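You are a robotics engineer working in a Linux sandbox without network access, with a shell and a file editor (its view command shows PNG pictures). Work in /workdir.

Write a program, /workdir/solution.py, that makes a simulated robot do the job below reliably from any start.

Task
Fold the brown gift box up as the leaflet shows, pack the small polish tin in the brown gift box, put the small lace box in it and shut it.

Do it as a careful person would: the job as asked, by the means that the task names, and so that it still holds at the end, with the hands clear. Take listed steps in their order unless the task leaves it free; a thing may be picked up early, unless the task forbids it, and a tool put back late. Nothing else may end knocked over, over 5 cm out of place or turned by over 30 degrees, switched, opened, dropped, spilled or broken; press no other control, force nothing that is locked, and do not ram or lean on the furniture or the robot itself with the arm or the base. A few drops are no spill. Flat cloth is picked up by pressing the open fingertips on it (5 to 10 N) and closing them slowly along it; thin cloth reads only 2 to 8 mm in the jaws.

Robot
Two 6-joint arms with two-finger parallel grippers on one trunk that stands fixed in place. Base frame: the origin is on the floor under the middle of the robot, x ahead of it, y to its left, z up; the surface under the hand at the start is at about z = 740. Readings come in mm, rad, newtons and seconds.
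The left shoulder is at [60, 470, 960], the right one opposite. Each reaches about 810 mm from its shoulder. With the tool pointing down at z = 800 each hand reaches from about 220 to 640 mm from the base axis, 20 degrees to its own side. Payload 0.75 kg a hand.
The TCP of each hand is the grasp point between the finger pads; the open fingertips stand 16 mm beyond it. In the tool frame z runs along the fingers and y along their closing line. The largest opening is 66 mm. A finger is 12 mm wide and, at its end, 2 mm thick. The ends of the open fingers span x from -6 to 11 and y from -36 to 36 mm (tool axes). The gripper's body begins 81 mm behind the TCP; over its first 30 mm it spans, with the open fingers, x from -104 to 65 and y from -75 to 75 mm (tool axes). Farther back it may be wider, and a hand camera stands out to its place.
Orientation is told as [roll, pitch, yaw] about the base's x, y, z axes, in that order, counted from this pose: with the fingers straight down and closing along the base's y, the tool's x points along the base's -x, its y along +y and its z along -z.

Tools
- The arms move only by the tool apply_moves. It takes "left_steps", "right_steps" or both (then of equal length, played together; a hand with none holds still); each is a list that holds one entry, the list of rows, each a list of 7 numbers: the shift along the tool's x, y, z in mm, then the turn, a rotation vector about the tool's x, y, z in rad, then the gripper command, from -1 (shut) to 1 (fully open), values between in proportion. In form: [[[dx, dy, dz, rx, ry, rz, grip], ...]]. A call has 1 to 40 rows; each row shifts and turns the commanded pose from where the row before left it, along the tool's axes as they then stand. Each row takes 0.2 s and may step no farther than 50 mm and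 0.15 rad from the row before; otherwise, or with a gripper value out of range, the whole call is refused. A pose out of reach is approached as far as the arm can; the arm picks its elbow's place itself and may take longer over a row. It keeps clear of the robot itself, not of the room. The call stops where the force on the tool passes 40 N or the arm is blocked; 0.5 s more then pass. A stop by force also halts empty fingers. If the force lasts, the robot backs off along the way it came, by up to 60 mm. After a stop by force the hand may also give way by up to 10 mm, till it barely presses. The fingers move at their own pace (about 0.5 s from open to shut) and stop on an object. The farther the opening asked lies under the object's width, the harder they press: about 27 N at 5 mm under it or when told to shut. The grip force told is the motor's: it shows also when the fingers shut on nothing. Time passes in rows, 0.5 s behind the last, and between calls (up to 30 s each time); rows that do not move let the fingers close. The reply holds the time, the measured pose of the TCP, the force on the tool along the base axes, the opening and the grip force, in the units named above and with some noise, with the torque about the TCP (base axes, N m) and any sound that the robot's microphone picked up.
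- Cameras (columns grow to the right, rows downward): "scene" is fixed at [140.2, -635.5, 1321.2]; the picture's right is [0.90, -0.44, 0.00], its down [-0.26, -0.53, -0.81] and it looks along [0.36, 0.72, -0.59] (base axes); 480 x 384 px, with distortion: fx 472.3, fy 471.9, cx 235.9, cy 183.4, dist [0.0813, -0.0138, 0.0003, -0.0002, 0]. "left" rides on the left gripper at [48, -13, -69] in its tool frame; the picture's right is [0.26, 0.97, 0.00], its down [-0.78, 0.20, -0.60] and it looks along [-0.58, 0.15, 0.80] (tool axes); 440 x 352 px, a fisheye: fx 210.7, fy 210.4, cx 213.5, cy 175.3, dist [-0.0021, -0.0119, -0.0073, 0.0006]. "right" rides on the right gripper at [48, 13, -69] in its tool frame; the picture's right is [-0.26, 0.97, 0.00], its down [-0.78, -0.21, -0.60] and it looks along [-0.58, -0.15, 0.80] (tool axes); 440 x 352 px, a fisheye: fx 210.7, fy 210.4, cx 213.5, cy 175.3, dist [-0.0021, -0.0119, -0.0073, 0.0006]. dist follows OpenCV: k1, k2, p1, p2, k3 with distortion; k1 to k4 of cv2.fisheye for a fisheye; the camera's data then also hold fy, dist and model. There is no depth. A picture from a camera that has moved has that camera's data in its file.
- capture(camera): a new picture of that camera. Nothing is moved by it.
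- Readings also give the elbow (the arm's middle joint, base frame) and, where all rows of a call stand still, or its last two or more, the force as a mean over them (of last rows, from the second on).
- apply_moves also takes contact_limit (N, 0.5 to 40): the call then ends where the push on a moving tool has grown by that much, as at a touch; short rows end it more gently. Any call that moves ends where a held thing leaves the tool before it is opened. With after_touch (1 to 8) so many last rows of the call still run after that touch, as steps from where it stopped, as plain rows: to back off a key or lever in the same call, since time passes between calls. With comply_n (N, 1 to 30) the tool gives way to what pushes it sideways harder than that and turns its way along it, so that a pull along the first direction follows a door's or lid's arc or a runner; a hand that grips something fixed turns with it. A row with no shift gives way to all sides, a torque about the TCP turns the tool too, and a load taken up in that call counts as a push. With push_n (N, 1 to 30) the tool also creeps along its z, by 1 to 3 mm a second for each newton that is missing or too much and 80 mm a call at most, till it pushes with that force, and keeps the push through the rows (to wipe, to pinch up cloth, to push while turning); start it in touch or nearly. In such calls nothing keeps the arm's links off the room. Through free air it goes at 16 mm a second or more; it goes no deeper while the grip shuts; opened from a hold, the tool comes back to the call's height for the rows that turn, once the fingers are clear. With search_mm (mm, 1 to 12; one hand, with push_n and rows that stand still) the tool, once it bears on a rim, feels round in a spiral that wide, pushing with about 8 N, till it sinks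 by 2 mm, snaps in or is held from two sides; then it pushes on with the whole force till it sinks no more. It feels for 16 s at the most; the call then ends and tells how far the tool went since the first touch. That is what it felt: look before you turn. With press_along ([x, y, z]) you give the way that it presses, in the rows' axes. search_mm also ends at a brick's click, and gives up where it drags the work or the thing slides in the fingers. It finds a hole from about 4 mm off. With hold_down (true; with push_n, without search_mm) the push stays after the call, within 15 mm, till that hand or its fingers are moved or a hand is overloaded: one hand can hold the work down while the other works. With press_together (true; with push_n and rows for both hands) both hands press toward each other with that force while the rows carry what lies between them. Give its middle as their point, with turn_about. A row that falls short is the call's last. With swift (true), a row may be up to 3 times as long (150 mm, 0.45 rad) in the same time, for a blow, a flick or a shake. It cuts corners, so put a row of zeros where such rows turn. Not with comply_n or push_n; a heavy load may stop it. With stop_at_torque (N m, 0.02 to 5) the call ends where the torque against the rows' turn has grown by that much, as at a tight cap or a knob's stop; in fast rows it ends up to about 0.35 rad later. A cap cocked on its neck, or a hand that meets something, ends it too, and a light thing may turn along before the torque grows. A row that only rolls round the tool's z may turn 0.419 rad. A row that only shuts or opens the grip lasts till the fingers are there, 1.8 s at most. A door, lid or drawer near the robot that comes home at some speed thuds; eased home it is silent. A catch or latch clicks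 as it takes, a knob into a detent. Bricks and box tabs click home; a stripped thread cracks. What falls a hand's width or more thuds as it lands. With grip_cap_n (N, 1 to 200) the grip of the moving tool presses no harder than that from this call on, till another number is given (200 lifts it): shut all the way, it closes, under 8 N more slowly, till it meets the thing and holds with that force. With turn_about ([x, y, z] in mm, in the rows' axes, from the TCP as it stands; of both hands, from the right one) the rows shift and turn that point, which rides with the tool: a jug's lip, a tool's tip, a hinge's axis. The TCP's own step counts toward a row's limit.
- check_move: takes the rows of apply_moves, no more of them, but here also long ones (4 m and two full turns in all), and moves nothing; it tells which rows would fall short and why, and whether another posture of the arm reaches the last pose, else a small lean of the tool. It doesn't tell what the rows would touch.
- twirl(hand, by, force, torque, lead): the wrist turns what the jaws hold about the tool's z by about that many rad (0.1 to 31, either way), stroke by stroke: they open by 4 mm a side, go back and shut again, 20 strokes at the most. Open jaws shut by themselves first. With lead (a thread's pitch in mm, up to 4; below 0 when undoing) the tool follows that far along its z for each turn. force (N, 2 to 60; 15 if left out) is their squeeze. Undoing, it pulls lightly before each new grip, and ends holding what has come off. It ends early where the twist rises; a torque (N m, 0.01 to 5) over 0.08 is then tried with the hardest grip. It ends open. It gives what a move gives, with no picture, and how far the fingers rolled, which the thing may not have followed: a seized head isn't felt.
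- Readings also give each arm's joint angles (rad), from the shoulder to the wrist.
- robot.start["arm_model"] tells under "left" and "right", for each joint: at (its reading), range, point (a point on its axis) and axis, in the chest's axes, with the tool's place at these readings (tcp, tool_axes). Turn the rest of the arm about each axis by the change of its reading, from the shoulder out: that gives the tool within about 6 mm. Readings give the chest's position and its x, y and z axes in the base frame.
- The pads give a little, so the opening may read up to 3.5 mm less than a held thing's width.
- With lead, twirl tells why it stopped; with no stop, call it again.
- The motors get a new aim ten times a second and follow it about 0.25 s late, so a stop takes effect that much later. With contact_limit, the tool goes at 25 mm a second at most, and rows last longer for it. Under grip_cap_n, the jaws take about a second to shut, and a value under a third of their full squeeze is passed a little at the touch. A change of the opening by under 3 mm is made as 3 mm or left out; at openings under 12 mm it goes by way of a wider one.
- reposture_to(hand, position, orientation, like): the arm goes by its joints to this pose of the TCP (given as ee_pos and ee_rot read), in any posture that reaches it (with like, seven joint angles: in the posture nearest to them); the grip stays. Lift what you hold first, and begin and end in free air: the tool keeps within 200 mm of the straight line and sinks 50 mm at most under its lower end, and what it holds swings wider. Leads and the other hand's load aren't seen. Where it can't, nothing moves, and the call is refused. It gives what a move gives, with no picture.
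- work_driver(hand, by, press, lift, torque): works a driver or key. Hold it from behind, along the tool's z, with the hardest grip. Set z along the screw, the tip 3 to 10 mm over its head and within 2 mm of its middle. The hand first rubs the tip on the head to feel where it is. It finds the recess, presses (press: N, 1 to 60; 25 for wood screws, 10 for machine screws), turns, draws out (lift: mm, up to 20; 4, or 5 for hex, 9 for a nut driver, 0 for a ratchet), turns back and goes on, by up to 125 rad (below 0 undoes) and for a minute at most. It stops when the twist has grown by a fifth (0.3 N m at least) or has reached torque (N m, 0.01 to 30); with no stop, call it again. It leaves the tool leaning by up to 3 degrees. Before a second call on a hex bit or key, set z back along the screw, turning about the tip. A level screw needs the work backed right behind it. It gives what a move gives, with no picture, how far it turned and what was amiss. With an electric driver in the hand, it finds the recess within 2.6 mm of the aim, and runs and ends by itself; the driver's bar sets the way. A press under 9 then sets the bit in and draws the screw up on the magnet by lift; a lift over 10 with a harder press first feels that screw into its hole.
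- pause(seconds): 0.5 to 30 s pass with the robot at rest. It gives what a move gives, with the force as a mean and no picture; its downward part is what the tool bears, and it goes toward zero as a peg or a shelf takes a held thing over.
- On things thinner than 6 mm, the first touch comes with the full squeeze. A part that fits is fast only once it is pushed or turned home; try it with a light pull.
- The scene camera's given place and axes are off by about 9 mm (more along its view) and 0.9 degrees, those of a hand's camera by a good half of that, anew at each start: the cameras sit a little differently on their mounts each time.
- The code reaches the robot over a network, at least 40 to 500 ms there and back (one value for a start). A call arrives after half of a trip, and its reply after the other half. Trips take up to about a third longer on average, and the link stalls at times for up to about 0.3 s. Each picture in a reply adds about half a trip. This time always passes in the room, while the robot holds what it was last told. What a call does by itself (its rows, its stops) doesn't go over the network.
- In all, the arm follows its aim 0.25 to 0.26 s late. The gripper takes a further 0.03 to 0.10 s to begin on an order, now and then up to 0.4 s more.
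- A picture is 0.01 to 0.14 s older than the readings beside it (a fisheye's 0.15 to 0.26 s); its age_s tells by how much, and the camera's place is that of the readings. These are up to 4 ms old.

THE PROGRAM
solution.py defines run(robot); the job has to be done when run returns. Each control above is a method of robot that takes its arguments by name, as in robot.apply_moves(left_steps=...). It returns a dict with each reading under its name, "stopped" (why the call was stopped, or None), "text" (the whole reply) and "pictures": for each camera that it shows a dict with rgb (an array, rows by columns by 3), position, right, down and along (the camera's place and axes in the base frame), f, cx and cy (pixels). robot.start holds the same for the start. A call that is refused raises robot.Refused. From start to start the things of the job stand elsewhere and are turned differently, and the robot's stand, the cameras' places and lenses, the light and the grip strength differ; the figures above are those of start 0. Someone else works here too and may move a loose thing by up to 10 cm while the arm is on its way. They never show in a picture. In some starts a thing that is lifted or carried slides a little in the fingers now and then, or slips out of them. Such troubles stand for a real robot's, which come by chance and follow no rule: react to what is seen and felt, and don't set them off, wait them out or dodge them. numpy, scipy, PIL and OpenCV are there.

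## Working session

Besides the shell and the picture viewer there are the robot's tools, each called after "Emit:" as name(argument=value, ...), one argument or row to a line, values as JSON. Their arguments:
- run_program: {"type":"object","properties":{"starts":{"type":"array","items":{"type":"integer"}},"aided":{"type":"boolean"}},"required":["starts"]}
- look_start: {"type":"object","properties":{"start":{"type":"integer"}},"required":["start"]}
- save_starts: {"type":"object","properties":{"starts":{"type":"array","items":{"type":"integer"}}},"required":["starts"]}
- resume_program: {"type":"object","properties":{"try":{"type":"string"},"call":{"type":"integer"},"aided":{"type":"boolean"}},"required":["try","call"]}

Start 0 reads:
time_s: 0.0
left_ee_pos: [401.1, 367.2, 1023.5]
left_ee_rot: [0.004, 0.007, 0.0]
left_ft_force: [-0.9, -0.9, 0.1]
left_wrist_torque: [0.03, -0.01, -0.01]
left_opening: 66.1
left_grip_force: 0.1
left_joint angles: [0.293, 0.002, 0.0, 1.691, -0.002, 1.457, 0.293]
left_elbow: [116.9, 452.9, 1259.9]
right_ee_pos: [288.8, -23.4, 1038.3]
right_ee_rot: [-0.012, 0.005, 0.0]
right_ft_force: [0.0, -0.6, -0.3]
right_wrist_torque: [0.03, -0.01, 0.01]
right_opening: 66.1
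right_grip_force: 0.1
right_joint angles: [1.098, 0.559, 0.0, 0.827, 0.0, 1.77, 1.096]
right_elbow: [156.0, -284.1, 1182.9]
chest position: [-0.1, 0.1, 960.2]
chest axes: [[1.0, 0.0, 0.0], [0.0, 1.0, 0.0], [0.0, 0.0, 1.0]]
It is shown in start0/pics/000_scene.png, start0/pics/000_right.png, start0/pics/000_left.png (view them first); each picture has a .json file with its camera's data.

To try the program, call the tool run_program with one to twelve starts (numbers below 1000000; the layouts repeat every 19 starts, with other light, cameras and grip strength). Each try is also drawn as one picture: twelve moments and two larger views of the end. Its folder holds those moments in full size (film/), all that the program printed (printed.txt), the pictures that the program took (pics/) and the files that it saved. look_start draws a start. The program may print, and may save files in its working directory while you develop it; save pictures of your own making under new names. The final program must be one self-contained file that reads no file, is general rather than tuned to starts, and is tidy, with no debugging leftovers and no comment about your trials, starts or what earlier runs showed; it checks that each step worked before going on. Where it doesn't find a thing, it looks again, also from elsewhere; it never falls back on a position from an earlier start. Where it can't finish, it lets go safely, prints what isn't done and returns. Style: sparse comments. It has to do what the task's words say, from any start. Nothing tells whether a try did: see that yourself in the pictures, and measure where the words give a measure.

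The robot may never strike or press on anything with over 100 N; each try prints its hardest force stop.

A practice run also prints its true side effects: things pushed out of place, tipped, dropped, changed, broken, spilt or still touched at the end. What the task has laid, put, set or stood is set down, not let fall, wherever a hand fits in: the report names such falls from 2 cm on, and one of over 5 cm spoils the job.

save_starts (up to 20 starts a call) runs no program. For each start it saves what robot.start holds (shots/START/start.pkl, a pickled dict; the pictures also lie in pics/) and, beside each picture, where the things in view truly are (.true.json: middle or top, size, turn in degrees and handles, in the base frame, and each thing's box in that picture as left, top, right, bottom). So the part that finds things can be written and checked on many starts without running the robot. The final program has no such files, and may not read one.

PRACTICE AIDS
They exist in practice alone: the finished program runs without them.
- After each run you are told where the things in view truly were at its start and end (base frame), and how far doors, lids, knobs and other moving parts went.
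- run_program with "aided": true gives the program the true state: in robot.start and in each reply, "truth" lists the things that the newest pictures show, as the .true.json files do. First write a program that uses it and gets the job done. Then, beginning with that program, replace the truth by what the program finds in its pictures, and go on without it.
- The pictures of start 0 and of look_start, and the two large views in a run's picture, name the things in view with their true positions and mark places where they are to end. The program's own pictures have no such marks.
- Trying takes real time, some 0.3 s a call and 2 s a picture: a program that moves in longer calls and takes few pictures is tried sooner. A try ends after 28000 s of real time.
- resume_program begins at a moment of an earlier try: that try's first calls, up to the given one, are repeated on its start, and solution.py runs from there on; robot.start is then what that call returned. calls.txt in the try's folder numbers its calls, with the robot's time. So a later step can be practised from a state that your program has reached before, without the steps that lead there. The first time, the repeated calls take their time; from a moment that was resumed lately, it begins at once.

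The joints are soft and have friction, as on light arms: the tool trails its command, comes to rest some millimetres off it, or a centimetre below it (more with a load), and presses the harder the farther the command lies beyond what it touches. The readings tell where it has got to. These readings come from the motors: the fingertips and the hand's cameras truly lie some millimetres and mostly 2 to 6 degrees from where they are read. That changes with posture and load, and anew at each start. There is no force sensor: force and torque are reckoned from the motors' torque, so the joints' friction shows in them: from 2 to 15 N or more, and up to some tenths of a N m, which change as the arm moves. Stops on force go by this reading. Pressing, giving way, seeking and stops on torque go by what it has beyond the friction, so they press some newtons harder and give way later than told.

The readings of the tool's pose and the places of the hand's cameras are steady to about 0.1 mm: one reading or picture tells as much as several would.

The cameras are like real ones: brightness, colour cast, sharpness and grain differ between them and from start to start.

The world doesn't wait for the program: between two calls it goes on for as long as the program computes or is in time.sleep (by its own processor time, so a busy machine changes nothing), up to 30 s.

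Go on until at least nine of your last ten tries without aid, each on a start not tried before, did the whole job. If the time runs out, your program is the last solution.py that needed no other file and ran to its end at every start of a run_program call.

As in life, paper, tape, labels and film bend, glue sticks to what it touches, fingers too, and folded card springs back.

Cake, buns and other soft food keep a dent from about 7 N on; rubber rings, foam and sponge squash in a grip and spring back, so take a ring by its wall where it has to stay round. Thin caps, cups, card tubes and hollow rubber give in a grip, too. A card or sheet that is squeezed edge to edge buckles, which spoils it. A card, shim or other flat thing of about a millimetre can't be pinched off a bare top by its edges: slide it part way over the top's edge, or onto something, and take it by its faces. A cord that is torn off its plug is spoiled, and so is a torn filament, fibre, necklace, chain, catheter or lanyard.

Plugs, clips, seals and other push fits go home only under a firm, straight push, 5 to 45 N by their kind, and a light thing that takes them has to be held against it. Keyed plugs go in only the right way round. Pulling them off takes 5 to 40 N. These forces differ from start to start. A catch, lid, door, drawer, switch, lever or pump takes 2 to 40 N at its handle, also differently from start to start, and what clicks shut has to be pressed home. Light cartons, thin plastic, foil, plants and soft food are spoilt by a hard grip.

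```bash
cd /workdir; ls -laR . | head -50; cat start0/pics/*.json; nproc; free -g; python3 -V
```

```text
.:
total 16
drwxr-xr-x  4 agent agent 4096 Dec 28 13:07 .
drwxr-xr-x 22 root  root  4096 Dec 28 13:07 ..
drwxr-xr-x  2 agent agent 4096 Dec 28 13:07 pics
drwxr-xr-x  3 agent agent 4096 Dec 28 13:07 start0

./pics:
total 8
drwxr-xr-x 2 agent agent 4096 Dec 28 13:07 .
drwxr-xr-x 4 agent agent 4096 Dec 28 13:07 ..

./start0:
total 12
drwxr-xr-x 3 agent agent 4096 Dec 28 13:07 .
drwxr-xr-x 4 agent agent 4096 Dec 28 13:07 ..
drwxr-xr-x 2 agent agent 4096 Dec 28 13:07 pics

./start0/pics:
total 756
drwxr-xr-x 2 agent agent   4096 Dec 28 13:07 .
drwxr-xr-x 3 agent agent   4096 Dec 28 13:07 ..
-rw-r--r-- 1 agent agent    272 Jan  1  1970 000_left.json
-rw-r--r-- 1 agent agent 255337 Jan  1  1970 000_left.png
-rw-r--r-- 1 agent agent    275 Jan  1  1970 000_right.json
-rw-r--r-- 1 agent agent 212367 Jan  1  1970 000_right.png
-rw-r--r-- 1 agent agent    275 Jan  1  1970 000_scene.json
-rw-r--r-- 1 agent agent 280501 Jan  1  1970 000_scene.png
{"position": [353.4, 354.0, 1093.7], "right": [-0.254, 0.9672, 0.0072], "down": [0.781, 0.2007, 0.5914], "along": [0.5706, 0.1557, -0.8063], "f": 210.7, "cx": 213.5, "cy": 175.3, "fy": 210.4, "dist": [-0.0021, -0.0119, -0.0073, 0.0006], "model": "fisheye", "age_s": 0.169}{"position": [241.5, -9.6, 1107.6], "right": [0.2572, 0.9662, -0.0125], "down": [0.7792, -0.1997, 0.5941], "along": [0.5716, -0.1625, -0.8042], "f": 210.7, "cx": 213.5, "cy": 175.3, "fy": 210.4, "dist": [-0.0021, -0.0119, -0.0073, 0.0006], "model": "fisheye", "age_s": 0.217}{"position": [140.2, -635.5, 1321.2], "right": [0.8972, -0.4416, 0.0], "down": [-0.2615, -0.5313, -0.8058], "along": [0.3559, 0.723, -0.5922], "f": 472.3, "cx": 235.9, "cy": 183.4, "fy": 471.9, "dist":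 [0.0813, -0.0138, 0.0003, -0.0002, 0], "model": "radial", "age_s": 0.042}2
               total        used        free      shared  buff/cache   available
Mem:               3           0           3           0           0           3
Swap:              0           0           0
Python 3.13.15
```

View /workdir/start0/pics/000_scene.png

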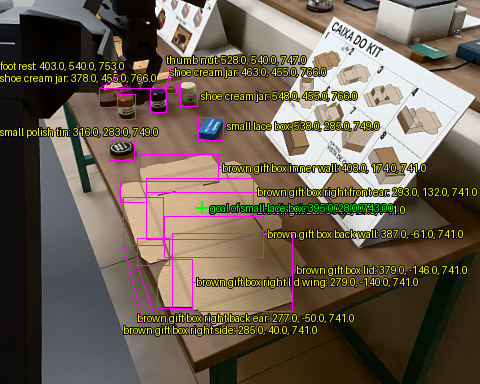

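View /workdir/start0/pics/000_right.png

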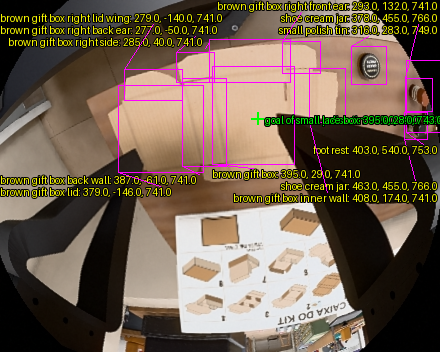

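View /workdir/start0/pics/000_left.png

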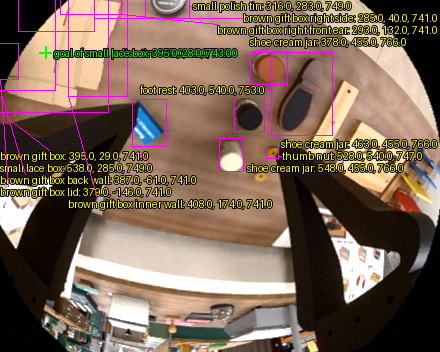

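Emit:
save_starts(
  starts=[0,1,2,3,4,5,6,7,8,9,10,11,12,13,14,15,16,17,18],
)

```text
shots/0: start.pkl, pics/000_scene.true.json, pics/000_right.true.json, pics/000_left.true.json
shots/1: start.pkl, pics/000_scene.true.json, pics/000_right.true.json, pics/000_left.true.json
shots/2: start.pkl, pics/000_scene.true.json, pics/000_right.true.json, pics/000_left.true.json
shots/3: start.pkl, pics/000_scene.true.json, pics/000_right.true.json, pics/000_left.true.json
shots/4: start.pkl, pics/000_scene.true.json, pics/000_right.true.json, pics/000_left.true.json
shots/5: start.pkl, pics/000_scene.true.json, pics/000_right.true.json, pics/000_left.true.json
shots/6: start.pkl, pics/000_scene.true.json, pics/000_right.true.json, pics/000_left.true.json
shots/7: start.pkl, pics/000_scene.true.json, pics/000_right.true.json, pics/000_left.true.json
shots/8: start.pkl, pics/000_scene.true.json, pics/000_right.true.json, pics/000_left.true.json
shots/9: start.pkl, pics/000_scene.true.json, pics/000_right.true.json, pics/000_left.true.json
shots/10: start.pkl, pics/000_scene.true.json, pics/000_right.true.json, pics/000_left.true.json
shots/11: start.pkl, pics/000_scene.true.json, pics/000_right.true.json, pics/000_left.true.json
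shots/12: start.pkl, pics/000_scene.true.json, pics/000_right.true.json, pics/000_left.true.json
shots/13: start.pkl, pics/000_scene.true.json, pics/000_right.true.json, pics/000_left.true.json
shots/14: start.pkl, pics/000_scene.true.json, pics/000_right.true.json, pics/000_left.true.json
shots/15: start.pkl, pics/000_scene.true.json, pics/000_right.true.json, pics/000_left.true.json
shots/16: start.pkl, pics/000_scene.true.json, pics/000_right.true.json, pics/000_left.true.json
shots/17: start.pkl, pics/000_scene.true.json, pics/000_right.true.json, pics/000_left.true.json
shots/18: start.pkl, pics/000_scene.true.json, pics/000_right.true.json, pics/000_left.true.json
```

```bash
cd /workdir; ls -R shots/0; cat shots/0/pics/000_scene.true.json; echo; python3 -c "
import pickle
d=pickle.load(open('shots/0/start.pkl','rb'))
for k,v in d.items():
    if k=='pictures':
        for c,p in v.items(): print(c,{a:(b if a!='rgb' else b.shape) for a,b in p.items()})
    else: print(k,repr(v))
"; pip list 2>/dev/null
```

```text
shots/0:
pics
start.pkl

shots/0/pics:
000_left.json
000_left.png
000_left.true.json
000_right.json
000_right.png
000_right.true.json
000_scene.json
000_scene.png
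000_scene.true.json
{"time_s": 0.0, "things": [{"name": "brown gift box", "centre": [395.0, 29.0, 741.0], "size": [173.0, 133.0, 3.0], "yaw": 175.0, "tilt": 0, "foot_top_z": [740.0, 743.0], "box": [146, 178, 253, 239]}, {"name": "small polish tin", "centre": [316.0, 283.0, 749.0], "size": [54.0, 53.0, 19.0], "yaw": -86.0, "tilt": 0, "foot_top_z": [740.0, 759.0], "box": [109, 141, 134, 160]}, {"name": "brown gift box inside", "top": [395.0, 28.0, 743.0], "size": [146.0, 96.0], "yaw": 175.0}, {"name": "small lace box", "centre": [538.0, 285.0, 749.0], "size": [75.0, 42.0, 18.0], "yaw": -131.0, "tilt": 0, "foot_top_z": [740.0, 758.0], "box": [198, 117, 223, 140]}, {"name": "shoe cream jar", "centre": [378.0, 455.0, 766.0], "size": [41.0, 41.0, 53.0], "yaw": -85.0, "tilt": 0, "foot_top_z": [740.0, 793.0], "box": [117, 94, 135, 119]}, {"name": "shoe cream jar", "centre": [463.0, 455.0, 766.0], "size": [41.0, 41.0, 53.0], "yaw": -100.0, "tilt": 0, "foot_top_z": [740.0, 793.0], "box": [150, 88, 166, 112]}, {"name": "brown gift box right back ear", "centre": [277.0, -50.0, 741.0], "handles": [[279.0, -71.0, 741.0]], "moves": "turns", "axis": [-1.0, 0.09, 0.0], "pivot": [278.0, -23.0, 741.0], "now": 0.0, "shut_open": [90.0, 0.0], "box": [137, 238, 169, 265]}, {"name": "brown gift box right side", "centre": [285.0, 40.0, 741.0], "moves": "turns", "axis": [0.09, 1.0, 0.0], "pivot": [309.0, 37.0, 741.0], "now": 0.0, "shut_open": [90.0, 0.0], "box": [123, 197, 163, 245]}, {"name": "shoe cream jar", "centre": [548.0, 455.0, 766.0], "size": [41.0, 41.0, 53.0], "yaw": -70.0, "tilt": 0, "foot_top_z": [740.0, 793.0], "box": [180, 81, 197, 106]}, {"name": "brown gift box back wall", "centre": [387.0, -61.0, 741.0], "moves": "turns", "axis": [-1.0, 0.09, 0.0], "pivot": [389.0, -37.0, 741.0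], "now": -0.0, "shut_open": [90.0, 0.0], "box": [164, 216, 263, 257]}, {"name": "brown gift box right lid wing", "centre": [279.0, -140.0, 741.0], "handles": [[264.0, -150.0, 741.0]], "moves": "turns", "axis": [0.09, 1.0, 0.0], "pivot": [297.0, -139.0, 741.0], "now": 0.0, "shut_open": [90.0, 0.0], "box": [157, 259, 192, 308]}, {"name": "foot rest", "centre": [403.0, 540.0, 753.0], "size": [148.0, 55.0, 26.0], "yaw": 0.0, "tilt": 0, "foot_top_z": [740.0, 766.0], "box": [99, 88, 150, 107]}, {"name": "brown gift box lid", "centre": [379.0, -146.0, 741.0], "moves": "turns", "axis": [-1.0, 0.09, 0.0], "pivot": [384.0, -85.0, 741.0], "now": -0.0, "shut_open": [90.0, 0.0], "box": [172, 233, 292, 311]}, {"name": "brown gift box right front ear", "centre": [293.0, 132.0, 741.0], "handles": [[300.0, 154.0, 741.0]], "moves": "turns", "axis": [1.0, -0.09, 0.0], "pivot": [290.0, 103.0, 741.0], "now": -0.0, "shut_open": [90.0, 0.0], "box": [120, 181, 146, 202]}, {"name": "brown gift box inner wall", "centre": [408.0, 174.0, 741.0], "handles": [[410.0, 190.0, 741.0]], "moves": "turns", "axis": [1.0, -0.09, 0.0], "pivot": [406.0, 150.0, 741.0], "now": -0.0, "shut_open": [90.0, 0.0], "box": [139, 154, 218, 181]}, {"name": "thumb nut", "centre": [528.0, 540.0, 747.0], "size": [25.0, 24.0, 14.0], "yaw": 0.0, "tilt": 0, "foot_top_z": [740.0, 754.0], "box": [166, 85, 176, 93]}]}
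stopped None
text 'time_s: 0.0\nleft_ee_pos: [401.1, 367.2, 1023.5]\nleft_ee_rot: [0.004, 0.007, 0.0]\nleft_ft_force: [-0.9, -0.9, 0.1]\nleft_wrist_torque: [0.03, -0.01, -0.01]\nleft_opening: 66.1\nleft_grip_force: 0.1\nleft_joint angles: [0.293, 0.002, 0.0, 1.691, -0.002, 1.457, 0.293]\nleft_elbow: [116.9, 452.9, 1259.9]\nright_ee_pos: [288.8, -23.4, 1038.3]\nright_ee_rot: [-0.012, 0.005, 0.0]\nright_ft_force: [0.0, -0.6, -0.3]\nright_wrist_torque: [0.03, -0.01, 0.01]\nright_opening: 66.1\nright_grip_force: 0.1\nright_joint angles: [1.098, 0.559, 0.0, 0.827, 0.0, 1.77, 1.096]\nright_elbow: [156.0, -284.1, 1182.9]\nchest position: [-0.1, 0.1, 960.2]\nchest axes: [[1.0, 0.0, 0.0], [0.0, 1.0, 0.0], [0.0, 0.0, 1.0]]'
time_s 0.0
left_ee_pos [401.1, 367.2, 1023.5]
left_ee_rot [0.004, 0.007, 0.0]
left_ft_force [-0.9, -0.9, 0.1]
left_wrist_torque [0.03, -0.01, -0.01]
left_opening 66.1
left_grip_force 0.1
left_joint angles [0.293, 0.002, 0.0, 1.691, -0.002, 1.457, 0.293]
left_elbow [116.9, 452.9, 1259.9]
right_ee_pos [288.8, -23.4, 1038.3]
right_ee_rot [-0.012, 0.005, 0.0]
right_ft_force [0.0, -0.6, -0.3]
right_wrist_torque [0.03, -0.01, 0.01]
right_opening 66.1
right_grip_force 0.1
right_joint angles [1.098, 0.559, 0.0, 0.827, 0.0, 1.77, 1.096]
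right_elbow [156.0, -284.1, 1182.9]
chest position [-0.1, 0.1, 960.2]
chest axes [[1.0, 0.0, 0.0], [0.0, 1.0, 0.0], [0.0, 0.0, 1.0]]
scene {'position': array([ 140.2, -635.5, 1321.2]), 'right': array([ 0.8972, -0.4416,  0.    ]), 'down': array([-0.2615, -0.5313, -0.8058]), 'along': array([ 0.3559,  0.723 , -0.5922]), 'f': 472.3, 'cx': 235.9, 'cy': 183.4, 'fy': 471.9, 'dist': array([ 0.0813, -0.0138,  0.0003, -0.0002,  0.    ]), 'model': 'radial', 'age_s': 0.042, 'rgb': (384, 480, 3)}
right {'position': array([ 241.5,   -9.6, 1107.6]), 'right': array([ 0.2572,  0.9662, -0.0125]), 'down': array([ 0.7792, -0.1997,  0.5941]), 'along': array([ 0.5716, -0.1625, -0.8042]), 'f': 210.7, 'cx': 213.5, 'cy': 175.3, 'fy': 210.4, 'dist': array([-0.0021, -0.0119, -0.0073,  0.0006]), 'model': 'fisheye', 'age_s': 0.217, 'rgb': (352, 440, 3)}
left {'position': array([ 353.4,  354. , 1093.7]), 'right': array([-0.254 ,  0.9672,  0.0072]), 'down': array([0.781 , 0.2007, 0.5914]), 'along': array([ 0.5706,  0.1557, -0.8063]), 'f': 210.7, 'cx': 213.5, 'cy': 175.3, 'fy': 210.4, 'dist': array([-0.0021, -0.0119, -0.0073,  0.0006]), 'model': 'fisheye', 'age_s': 0.169, 'rgb': (352, 440, 3)}
arm_model {'left': {'at': [0.29374, 0.0014, 0.0, 1.69175, -0.00157, 1.45718, 0.29252], 'range': [[-3.05433, 3.05433], [-1.81514, 1.22173], [0.0, 0.0], [0.03491, 3.10669], [-3.05433, 3.05433], [-1.8326, 2.19911], [-3.05433, 3.05433]], 'point': [[60.0, 470.0, -48.0], [60.0, 470.0, 0.0], [60.0, 470.0, 0.0], [117.4, 452.6, 299.9], [307.4, 395.2, 275.5], [402.4, 366.4, 263.3], [401.6, 366.8, 158.5]], 'axis': [[0.0, 0.0, -1.0], [0.2896, 0.9572, 0.0], [0.0, 0.0, 0.0], [0.2896, 0.9572, 0.0], [-0.95, 0.2874, 0.1222], [0.2898, 0.9571, 0.0016], [0.008, -0.0041, 1.0]], 'slides': [False, False, False, False, False, False, False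], 'tcp': [400.9, 367.2, 63.5], 'tool_axes': [[-1.0, 0.0007, 0.0072], [0.0007, 1.0, 0.0041], [-0.0072, 0.0041, -1.0]]}, 'right': {'at': [1.09729, 0.55833, 0.0, 0.82764, -0.00017, 1.76941, 1.09624], 'range': [[-3.05433, 3.05433], [-1.81514, 1.22173], [0.0, 0.0], [0.03491, 3.10669], [-3.05433, 3.05433], [-1.8326, 2.19911], [-3.05433, 3.05433]], 'point': [[60.0, -470.0, -48.1], [60.0, -470.0, 0.0], [60.0, -470.0, 0.0], [155.5, -283.6, 222.9], [245.2, -108.6, 259.6], [290.0, -21.2, 278.0], [289.4, -22.5, 173.3]], 'axis': [[0.0, 0.0, 1.0], [-0.8899, 0.4561, 0.0], [0.0, 0.0, 0.0], [-0.8899, 0.4561, 0.0], [0.4483, 0.8748, 0.1837], [-0.8899, 0.4561, -0.0001], [-0.0062, -0.0124, -0.9999]], 'slides': [False, False, False, False, False, False, False], 'tcp': [288.8, -23.6, 78.3], 'tool_axes': [[-1.0, -0.0001, 0.0054], [-0.0002, 0.9999, -0.0124], [-0.0054, -0.0124, -0.9999]]}}
```

```bash
cd /workdir; mkdir -p v; cat > util.py <<'E'
import numpy as np, cv2, pickle, json
from PIL import Image
def load(s): return pickle.load(open(f'/workdir/shots/{s}/start.pkl','rb'))
def truth(s):
    out={}
    for c in ('scene','left','right'):
        for t in json.load(open(f'/workdir/shots/{s}/pics/000_{c}.true.json'))['things']:
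            out.setdefault(t['name'],t)
    return out
def save(name,img,k=1):
    if k!=1: img=cv2.resize(img,None,fx=k,fy=k,interpolation=cv2.INTER_CUBIC)
    Image.fromarray(img).save(f'/workdir/v/{name}.png')
E
python3 -c "
from util import *
d=load(0)
save('a',d['scene']['rgb'],3)
save('b',d['right']['rgb'],3)
for s in range(19):
    t=truth(s)
    print(s,[(t[k]['centre'],t[k]['size'],t[k]['yaw']) for k in ('brown gift box','small polish tin','small lace box') if k in t], t['brown gift box inside']['size'], load(s)['left_ee_pos'], load(s)['right_ee_pos'],load(s)['scene']['position'])
"; which ffmpeg gcc g++; python3 -c "import mujoco" ; python3 -c "import matplotlib"; python3 -c "import cv2,scipy,numpy;print(cv2.__version__,scipy.__version__,numpy.__version__)"
```

```text
4.12.0 1.16.1 2.3.5Traceback (most recent call last):
  File "<string>", line 4, in <module>
    save('a',d['scene']['rgb'],3)
             ~^^^^^^^^^
KeyError: 'scene'
which: no ffmpeg in (/usr/local/sbin:/usr/local/bin:/usr/sbin:/usr/bin:/sbin:/bin)
which: no gcc in (/usr/local/sbin:/usr/local/bin:/usr/sbin:/usr/bin:/sbin:/bin)
which: no g++ in (/usr/local/sbin:/usr/local/bin:/usr/sbin:/usr/bin:/sbin:/bin)
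Traceback (most recent call last):
  File "<string>", line 1, in <module>
    import matplotlib
ModuleNotFoundError: No module named 'matplotlib'
```

View /workdir/v/a.png

```text
The path /workdir/v/a.png does not exist. Please provide a valid path.
```

View /workdir/v/b.png

```text
The path /workdir/v/b.png does not exist. Please provide a valid path.
```

```bash
cd /workdir; python3 -c "
from util import *
d=load(0)['pictures']
save('a',d['scene']['rgb'],3)
save('b',d['right']['rgb'],3)
for s in range(19):
    t=truth(s)
    print(s,[(t[k]['centre'],t[k]['size'],t[k]['yaw']) for k in ('brown gift box','small polish tin','small lace box') if k in t], t['brown gift box inside']['size'], load(s)['left_ee_pos'], load(s)['right_ee_pos'],load(s)['pictures']['scene']['position'])
"; python3 -c "import mujoco; print(mujoco.__version__)"; python3 -c "
import importlib.metadata as m
print(sorted(d.metadata['Name'] for d in m.distributions()))"
```

```text
0 [([395.0, 29.0, 741.0], [173.0, 133.0, 3.0], 175.0), ([316.0, 283.0, 749.0], [54.0, 53.0, 19.0], -86.0), ([538.0, 285.0, 749.0], [75.0, 42.0, 18.0], -131.0)] [146.0, 96.0] [401.1, 367.2, 1023.5] [288.8, -23.4, 1038.3] [ 140.2 -635.5 1321.2]
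1 [([440.0, -14.0, 741.0], [173.0, 133.0, 3.0], -165.0), ([387.0, 274.0, 749.0], [54.0, 53.0, 19.0], -74.0), ([590.0, 243.0, 749.0], [75.0, 42.0, 18.0], -89.0)] [146.0, 96.0] [383.6, 323.5, 1008.9] [279.6, -76.9, 1042.4] [-151.1 -964.7 2034.5]
2 [([456.0, 42.0, 741.0], [173.0, 133.0, 3.0], 150.0), ([344.0, 313.0, 749.0], [54.0, 53.0, 19.0], -52.0), ([524.0, 301.0, 749.0], [75.0, 42.0, 18.0], -67.0)] [146.0, 96.0] [378.1, 354.4, 975.6] [387.6, -620.3, 935.8] [-3.0000e-01 -6.0190e+02  1.6873e+03]
3 [([388.0, 60.0, 741.0], [173.0, 133.0, 3.0], -166.0), ([363.0, 293.0, 749.0], [54.0, 53.0, 19.0], -92.0), ([485.0, 304.0, 749.0], [75.0, 42.0, 18.0], -83.0)] [146.0, 96.0] [329.4, 313.5, 1064.3] [354.0, 9.4, 969.3] [  72.5 -684.3 1736.9]
4 [([420.0, 23.0, 741.0], [173.0, 133.0, 3.0], -155.0), ([380.0, 321.0, 749.0], [54.0, 53.0, 19.0], -64.0), ([484.0, 240.0, 749.0], [75.0, 42.0, 18.0], -116.0)] [146.0, 96.0] [328.0, 305.5, 1041.3] [390.9, -613.2, 929.9] [-179.2 1220.2 1786.2]
5 [([435.0, 24.0, 741.0], [173.0, 133.0, 3.0], -176.0), ([440.0, 277.0, 749.0], [54.0, 53.0, 19.0], -92.0), ([554.0, 217.0, 749.0], [75.0, 42.0, 18.0], -96.0)] [146.0, 96.0] [390.9, 266.4, 993.0] [343.3, -86.6, 992.5] [ 277.9 1004.1 1544.2]
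6 [([440.0, 1.0, 741.0], [173.0, 133.0, 3.0], 143.0), ([395.0, 284.0, 749.0], [54.0, 53.0, 19.0], -99.0), ([555.0, 215.0, 749.0], [75.0, 42.0, 18.0], -98.0)] [146.0, 96.0] [432.4, 274.4, 980.9] [350.3, -47.6, 975.0] [  10.9 -793.3 1665.7]
7 [([437.0, 40.0, 741.0], [173.0, 133.0, 3.0], -157.0), ([378.0, 273.0, 749.0], [54.0, 53.0, 19.0], -73.0), ([566.0, 232.0, 749.0], [75.0, 42.0, 18.0], -99.0)] [146.0, 96.0] [384.4, 249.2, 975.5] [350.3, -46.5, 964.4] [ 234.7 -599.7 1380.3]
8 [([418.0, -239.0, 741.0], [173.0, 133.0, 3.0], 143.0), ([519.0, 4.0, 749.0], [54.0, 53.0, 19.0], -115.0), ([620.0, -72.0, 749.0], [75.0, 42.0, 18.0], -119.0)] [146.0, 96.0] [383.7, 637.6, 1061.0] [456.6, -335.2, 975.9] [ 767.6  822.9 1501.4]
9 [([385.0, 43.0, 741.0], [173.0, 133.0, 3.0], -169.0), ([360.0, 317.0, 749.0], [54.0, 53.0, 19.0], -43.0), ([488.0, 260.0, 749.0], [75.0, 42.0, 18.0], -112.0)] [146.0, 96.0] [364.0, 364.5, 1051.5] [288.9, 13.0, 944.2] [-128.8 -698.6 2188.6]
10 [([430.0, 29.0, 741.0], [173.0, 133.0, 3.0], -166.0), ([361.0, 319.0, 749.0], [54.0, 53.0, 19.0], -104.0), ([478.0, 315.0, 749.0], [75.0, 42.0, 18.0], -120.0)] [146.0, 96.0] [377.7, 314.8, 968.5] [352.5, -32.8, 992.2] [-916.6 1982.5 2241.5]
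11 [([445.0, 28.0, 741.0], [173.0, 133.0, 3.0], 153.0), ([405.0, 280.0, 749.0], [54.0, 53.0, 19.0], -75.0), ([537.0, 282.0, 749.0], [75.0, 42.0, 18.0], -76.0)] [146.0, 96.0] [429.4, 334.9, 1046.2] [285.4, -50.3, 1066.5] [ 144.9 -511.9 1473. ]
12 [([385.0, 47.0, 741.0], [173.0, 133.0, 3.0], -164.0), ([379.0, 316.0, 749.0], [54.0, 53.0, 19.0], -85.0), ([499.0, 287.0, 749.0], [75.0, 42.0, 18.0], -61.0)] [146.0, 96.0] [366.8, 322.7, 997.2] [287.9, -38.2, 1075.2] [ 232.7 -591.9 1381.8]
13 [([486.0, 26.0, 741.0], [173.0, 133.0, 3.0], -179.0), ([333.0, 327.0, 749.0], [54.0, 53.0, 19.0], -91.0), ([501.0, 317.0, 749.0], [75.0, 42.0, 18.0], -102.0)] [146.0, 96.0] [435.6, 368.9, 1006.2] [351.3, -42.0, 978.5] [-245.6  805.8 2168.2]
14 [([400.0, 22.0, 741.0], [173.0, 133.0, 3.0], 156.0), ([379.0, 288.0, 749.0], [54.0, 53.0, 19.0], -45.0), ([524.0, 310.0, 749.0], [75.0, 42.0, 18.0], -80.0)] [146.0, 96.0] [401.0, 416.3, 1064.4] [289.3, -17.5, 1009.7] [ 263.  -438.  1586.5]
15 [([468.0, 44.0, 741.0], [173.0, 133.0, 3.0], 164.0), ([379.0, 289.0, 749.0], [54.0, 53.0, 19.0], -85.0), ([497.0, 310.0, 749.0], [75.0, 42.0, 18.0], -95.0)] [146.0, 96.0] [395.1, 408.5, 997.2] [288.9, 9.2, 944.1] [ 125.  -503.6 1416.4]
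16 [([446.0, -213.0, 741.0], [173.0, 133.0, 3.0], 123.0), ([449.0, 9.0, 749.0], [54.0, 53.0, 19.0], -134.0), ([533.0, 60.0, 749.0], [75.0, 42.0, 18.0], -125.0)] [146.0, 96.0] [368.4, 663.4, 1044.5] [459.0, -354.2, 971.7] [ 371.9  935.5 1497.5]
17 [([373.0, 41.0, 741.0], [173.0, 133.0, 3.0], 172.0), ([352.0, 292.0, 749.0], [54.0, 53.0, 19.0], -102.0), ([564.0, 259.0, 749.0], [75.0, 42.0, 18.0], -104.0)] [146.0, 96.0] [370.4, 325.9, 1010.9] [287.6, -38.5, 1062.2] [  79.  -587.2 1350.4]
18 [([473.0, 57.0, 741.0], [173.0, 133.0, 3.0], -172.0), ([339.0, 291.0, 749.0], [54.0, 53.0, 19.0], -99.0), ([448.0, 306.0, 749.0], [75.0, 42.0, 18.0], -81.0)] [146.0, 96.0] [429.4, 366.3, 1047.3] [290.0, -14.0, 1051.1] [ 188.9 -616.3 1376.5]
3.10.0
['PyOpenGL', 'absl-py', 'etils', 'fsspec', 'glfw', 'importlib_resources', 'mujoco', 'numpy', 'opencv-python-headless', 'pillow', 'scipy', 'typing_extensions', 'zipp']
```

View /workdir/v/a.png

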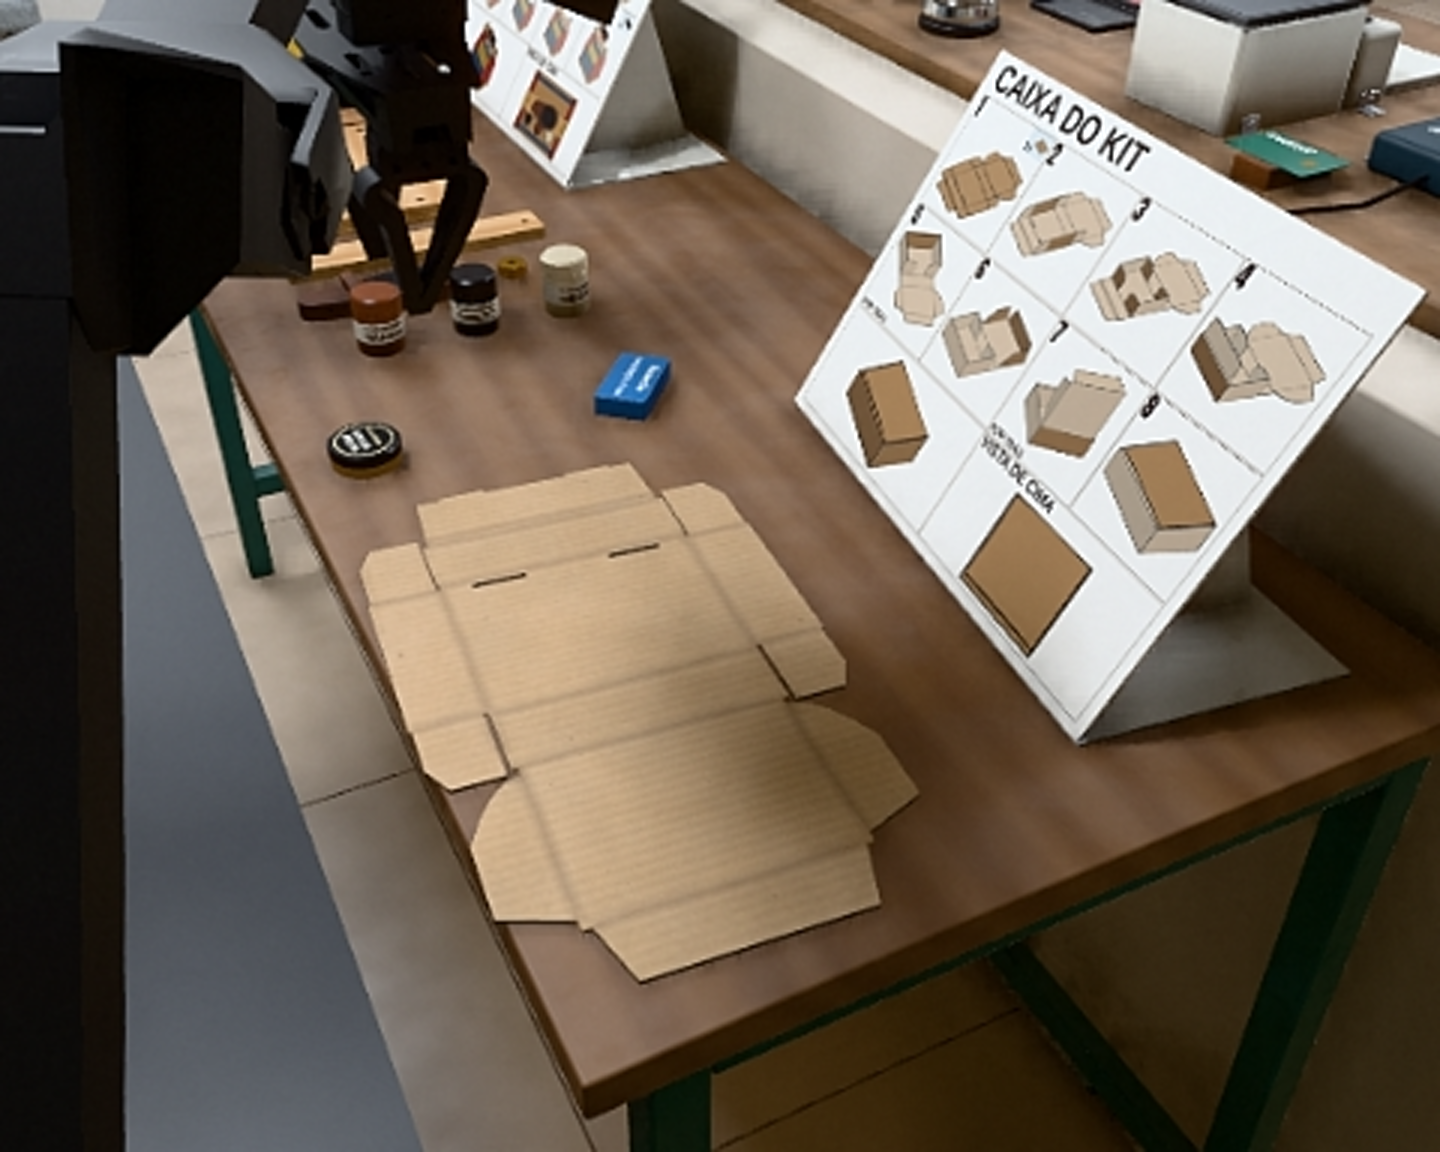

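View /workdir/v/b.png

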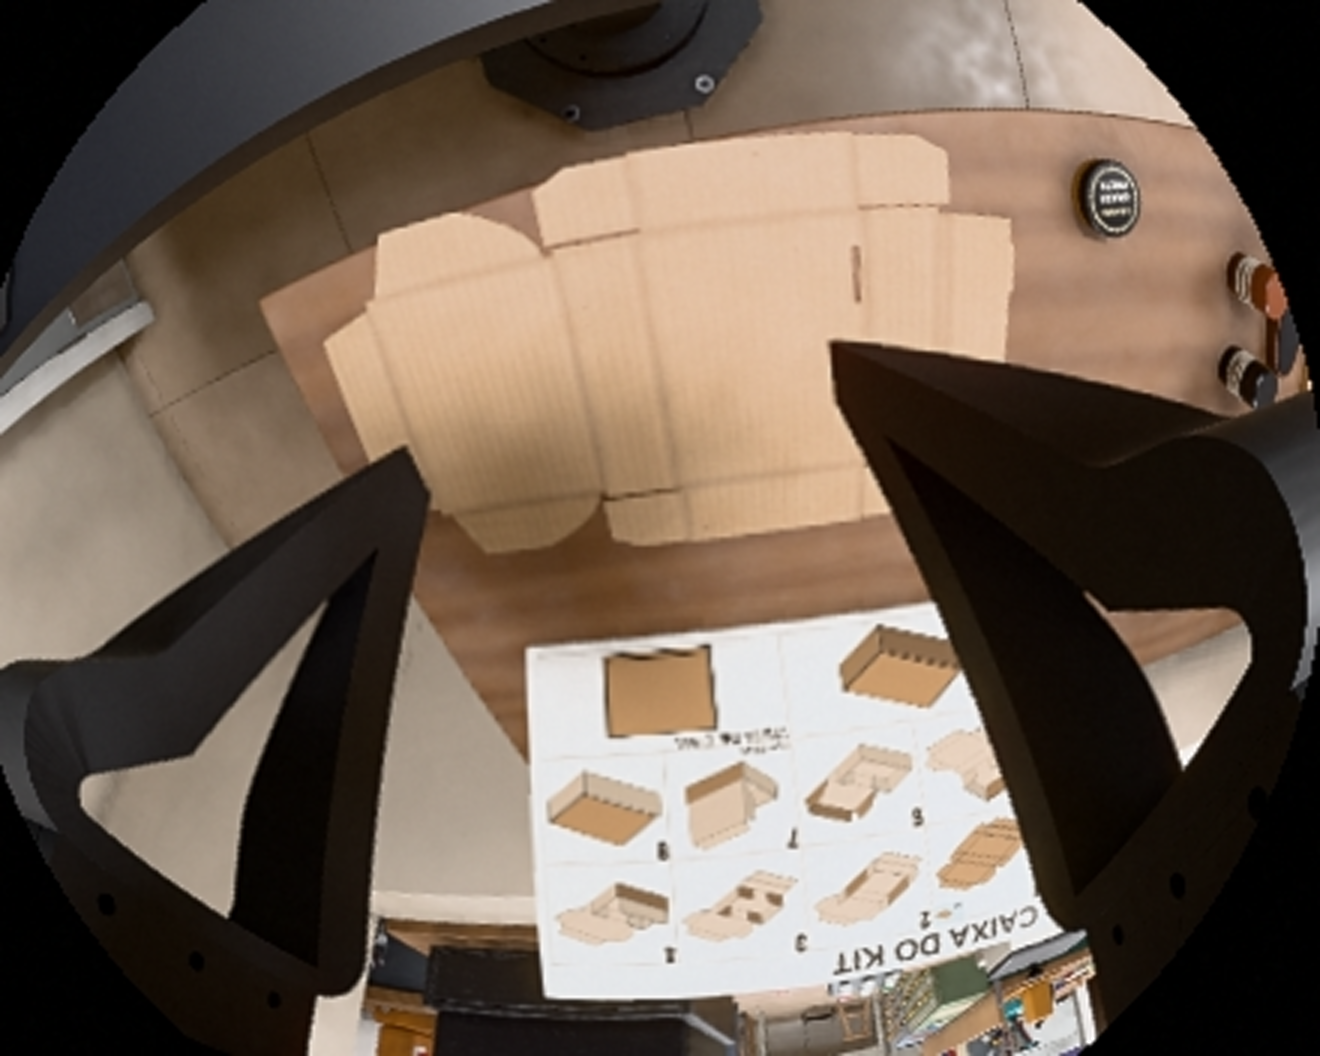

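```bash
cd /workdir; python3 -c "
from util import *
ims=[load(s)['pictures']['scene']['rgb'] for s in range(19)]
print([i.shape for i in ims])
ims=[cv2.resize(i,(480,384)) for i in ims]+[np.zeros((384,480,3),np.uint8)]
save('a',np.vstack([np.hstack(ims[r*4:r*4+4]) for r in range(3)]))
save('b',np.vstack([np.hstack(ims[r*4:r*4+4]) for r in range(3,5)]))
names={}
for s in range(19):
    for k,v in truth(s).items(): names.setdefault(k,[]).append(s)
for k,v in names.items(): print(k,v)
"
```

```text
[(384, 480, 3), (384, 480, 3), (384, 480, 3), (384, 480, 3), (384, 480, 3), (384, 480, 3), (384, 480, 3), (384, 480, 3), (384, 480, 3), (384, 480, 3), (384, 480, 3), (384, 480, 3), (384, 480, 3), (384, 480, 3), (384, 480, 3), (384, 480, 3), (384, 480, 3), (384, 480, 3), (384, 480, 3)]
brown gift box [0, 1, 2, 3, 4, 5, 6, 7, 8, 9, 10, 11, 12, 13, 14, 15, 16, 17, 18]
small polish tin [0, 1, 2, 3, 4, 5, 6, 7, 8, 9, 10, 11, 12, 13, 14, 15, 16, 17, 18]
brown gift box inside [0, 1, 2, 3, 4, 5, 6, 7, 8, 9, 10, 11, 12, 13, 14, 15, 16, 17, 18]
small lace box [0, 1, 2, 3, 4, 5, 6, 7, 8, 9, 10, 11, 12, 13, 14, 15, 16, 17, 18]
shoe cream jar [0, 1, 2, 4, 5, 6, 7, 9, 10, 11, 12, 13, 14, 15, 17, 18]
brown gift box right back ear [0, 1, 3, 5, 6, 7, 8, 9, 10, 11, 12, 13, 14, 15, 16, 17, 18]
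brown gift box right side [0, 1, 2, 3, 4, 5, 6, 7, 8, 9, 10, 11, 12, 13, 14, 15, 16, 17, 18]
brown gift box back wall [0, 1, 3, 5, 6, 7, 8, 9, 10, 11, 12, 13, 14, 15, 16, 17, 18]
brown gift box right lid wing [0, 1, 3, 5, 6, 7, 9, 10, 11, 13, 14, 15, 17, 18]
foot rest [0, 1, 2, 4, 11, 12, 13, 15, 18]
brown gift box lid [0, 3, 5, 6, 7, 8, 9, 10, 11, 13, 14, 15, 16, 17]
brown gift box right front ear [0, 1, 2, 3, 4, 5, 6, 7, 9, 10, 11, 12, 13, 14, 15, 17, 18]
brown gift box inner wall [0, 1, 2, 3, 4, 5, 7, 8, 9, 10, 11, 12, 17, 18]
thumb nut [0, 2, 4, 13, 15, 18]
brown gift box wall top [1, 2, 3, 4, 5, 7, 8, 9, 10, 12, 16, 17, 18]
brown gift box front wall [1, 2, 3, 4, 5, 7, 8, 9, 10, 12, 13, 14, 16, 17]
top rail [2]
brown gift box left side [3, 4, 6, 8, 9, 16]
brown gift box left back ear [3, 6, 8, 9, 14, 16]
brown gift box left lid wing [3, 6, 8, 16]
brown gift box left front ear [4, 7, 8, 12, 16]
brown gift box lid flap [5, 6, 11, 14, 15, 16]
leaflet [8, 16]
```

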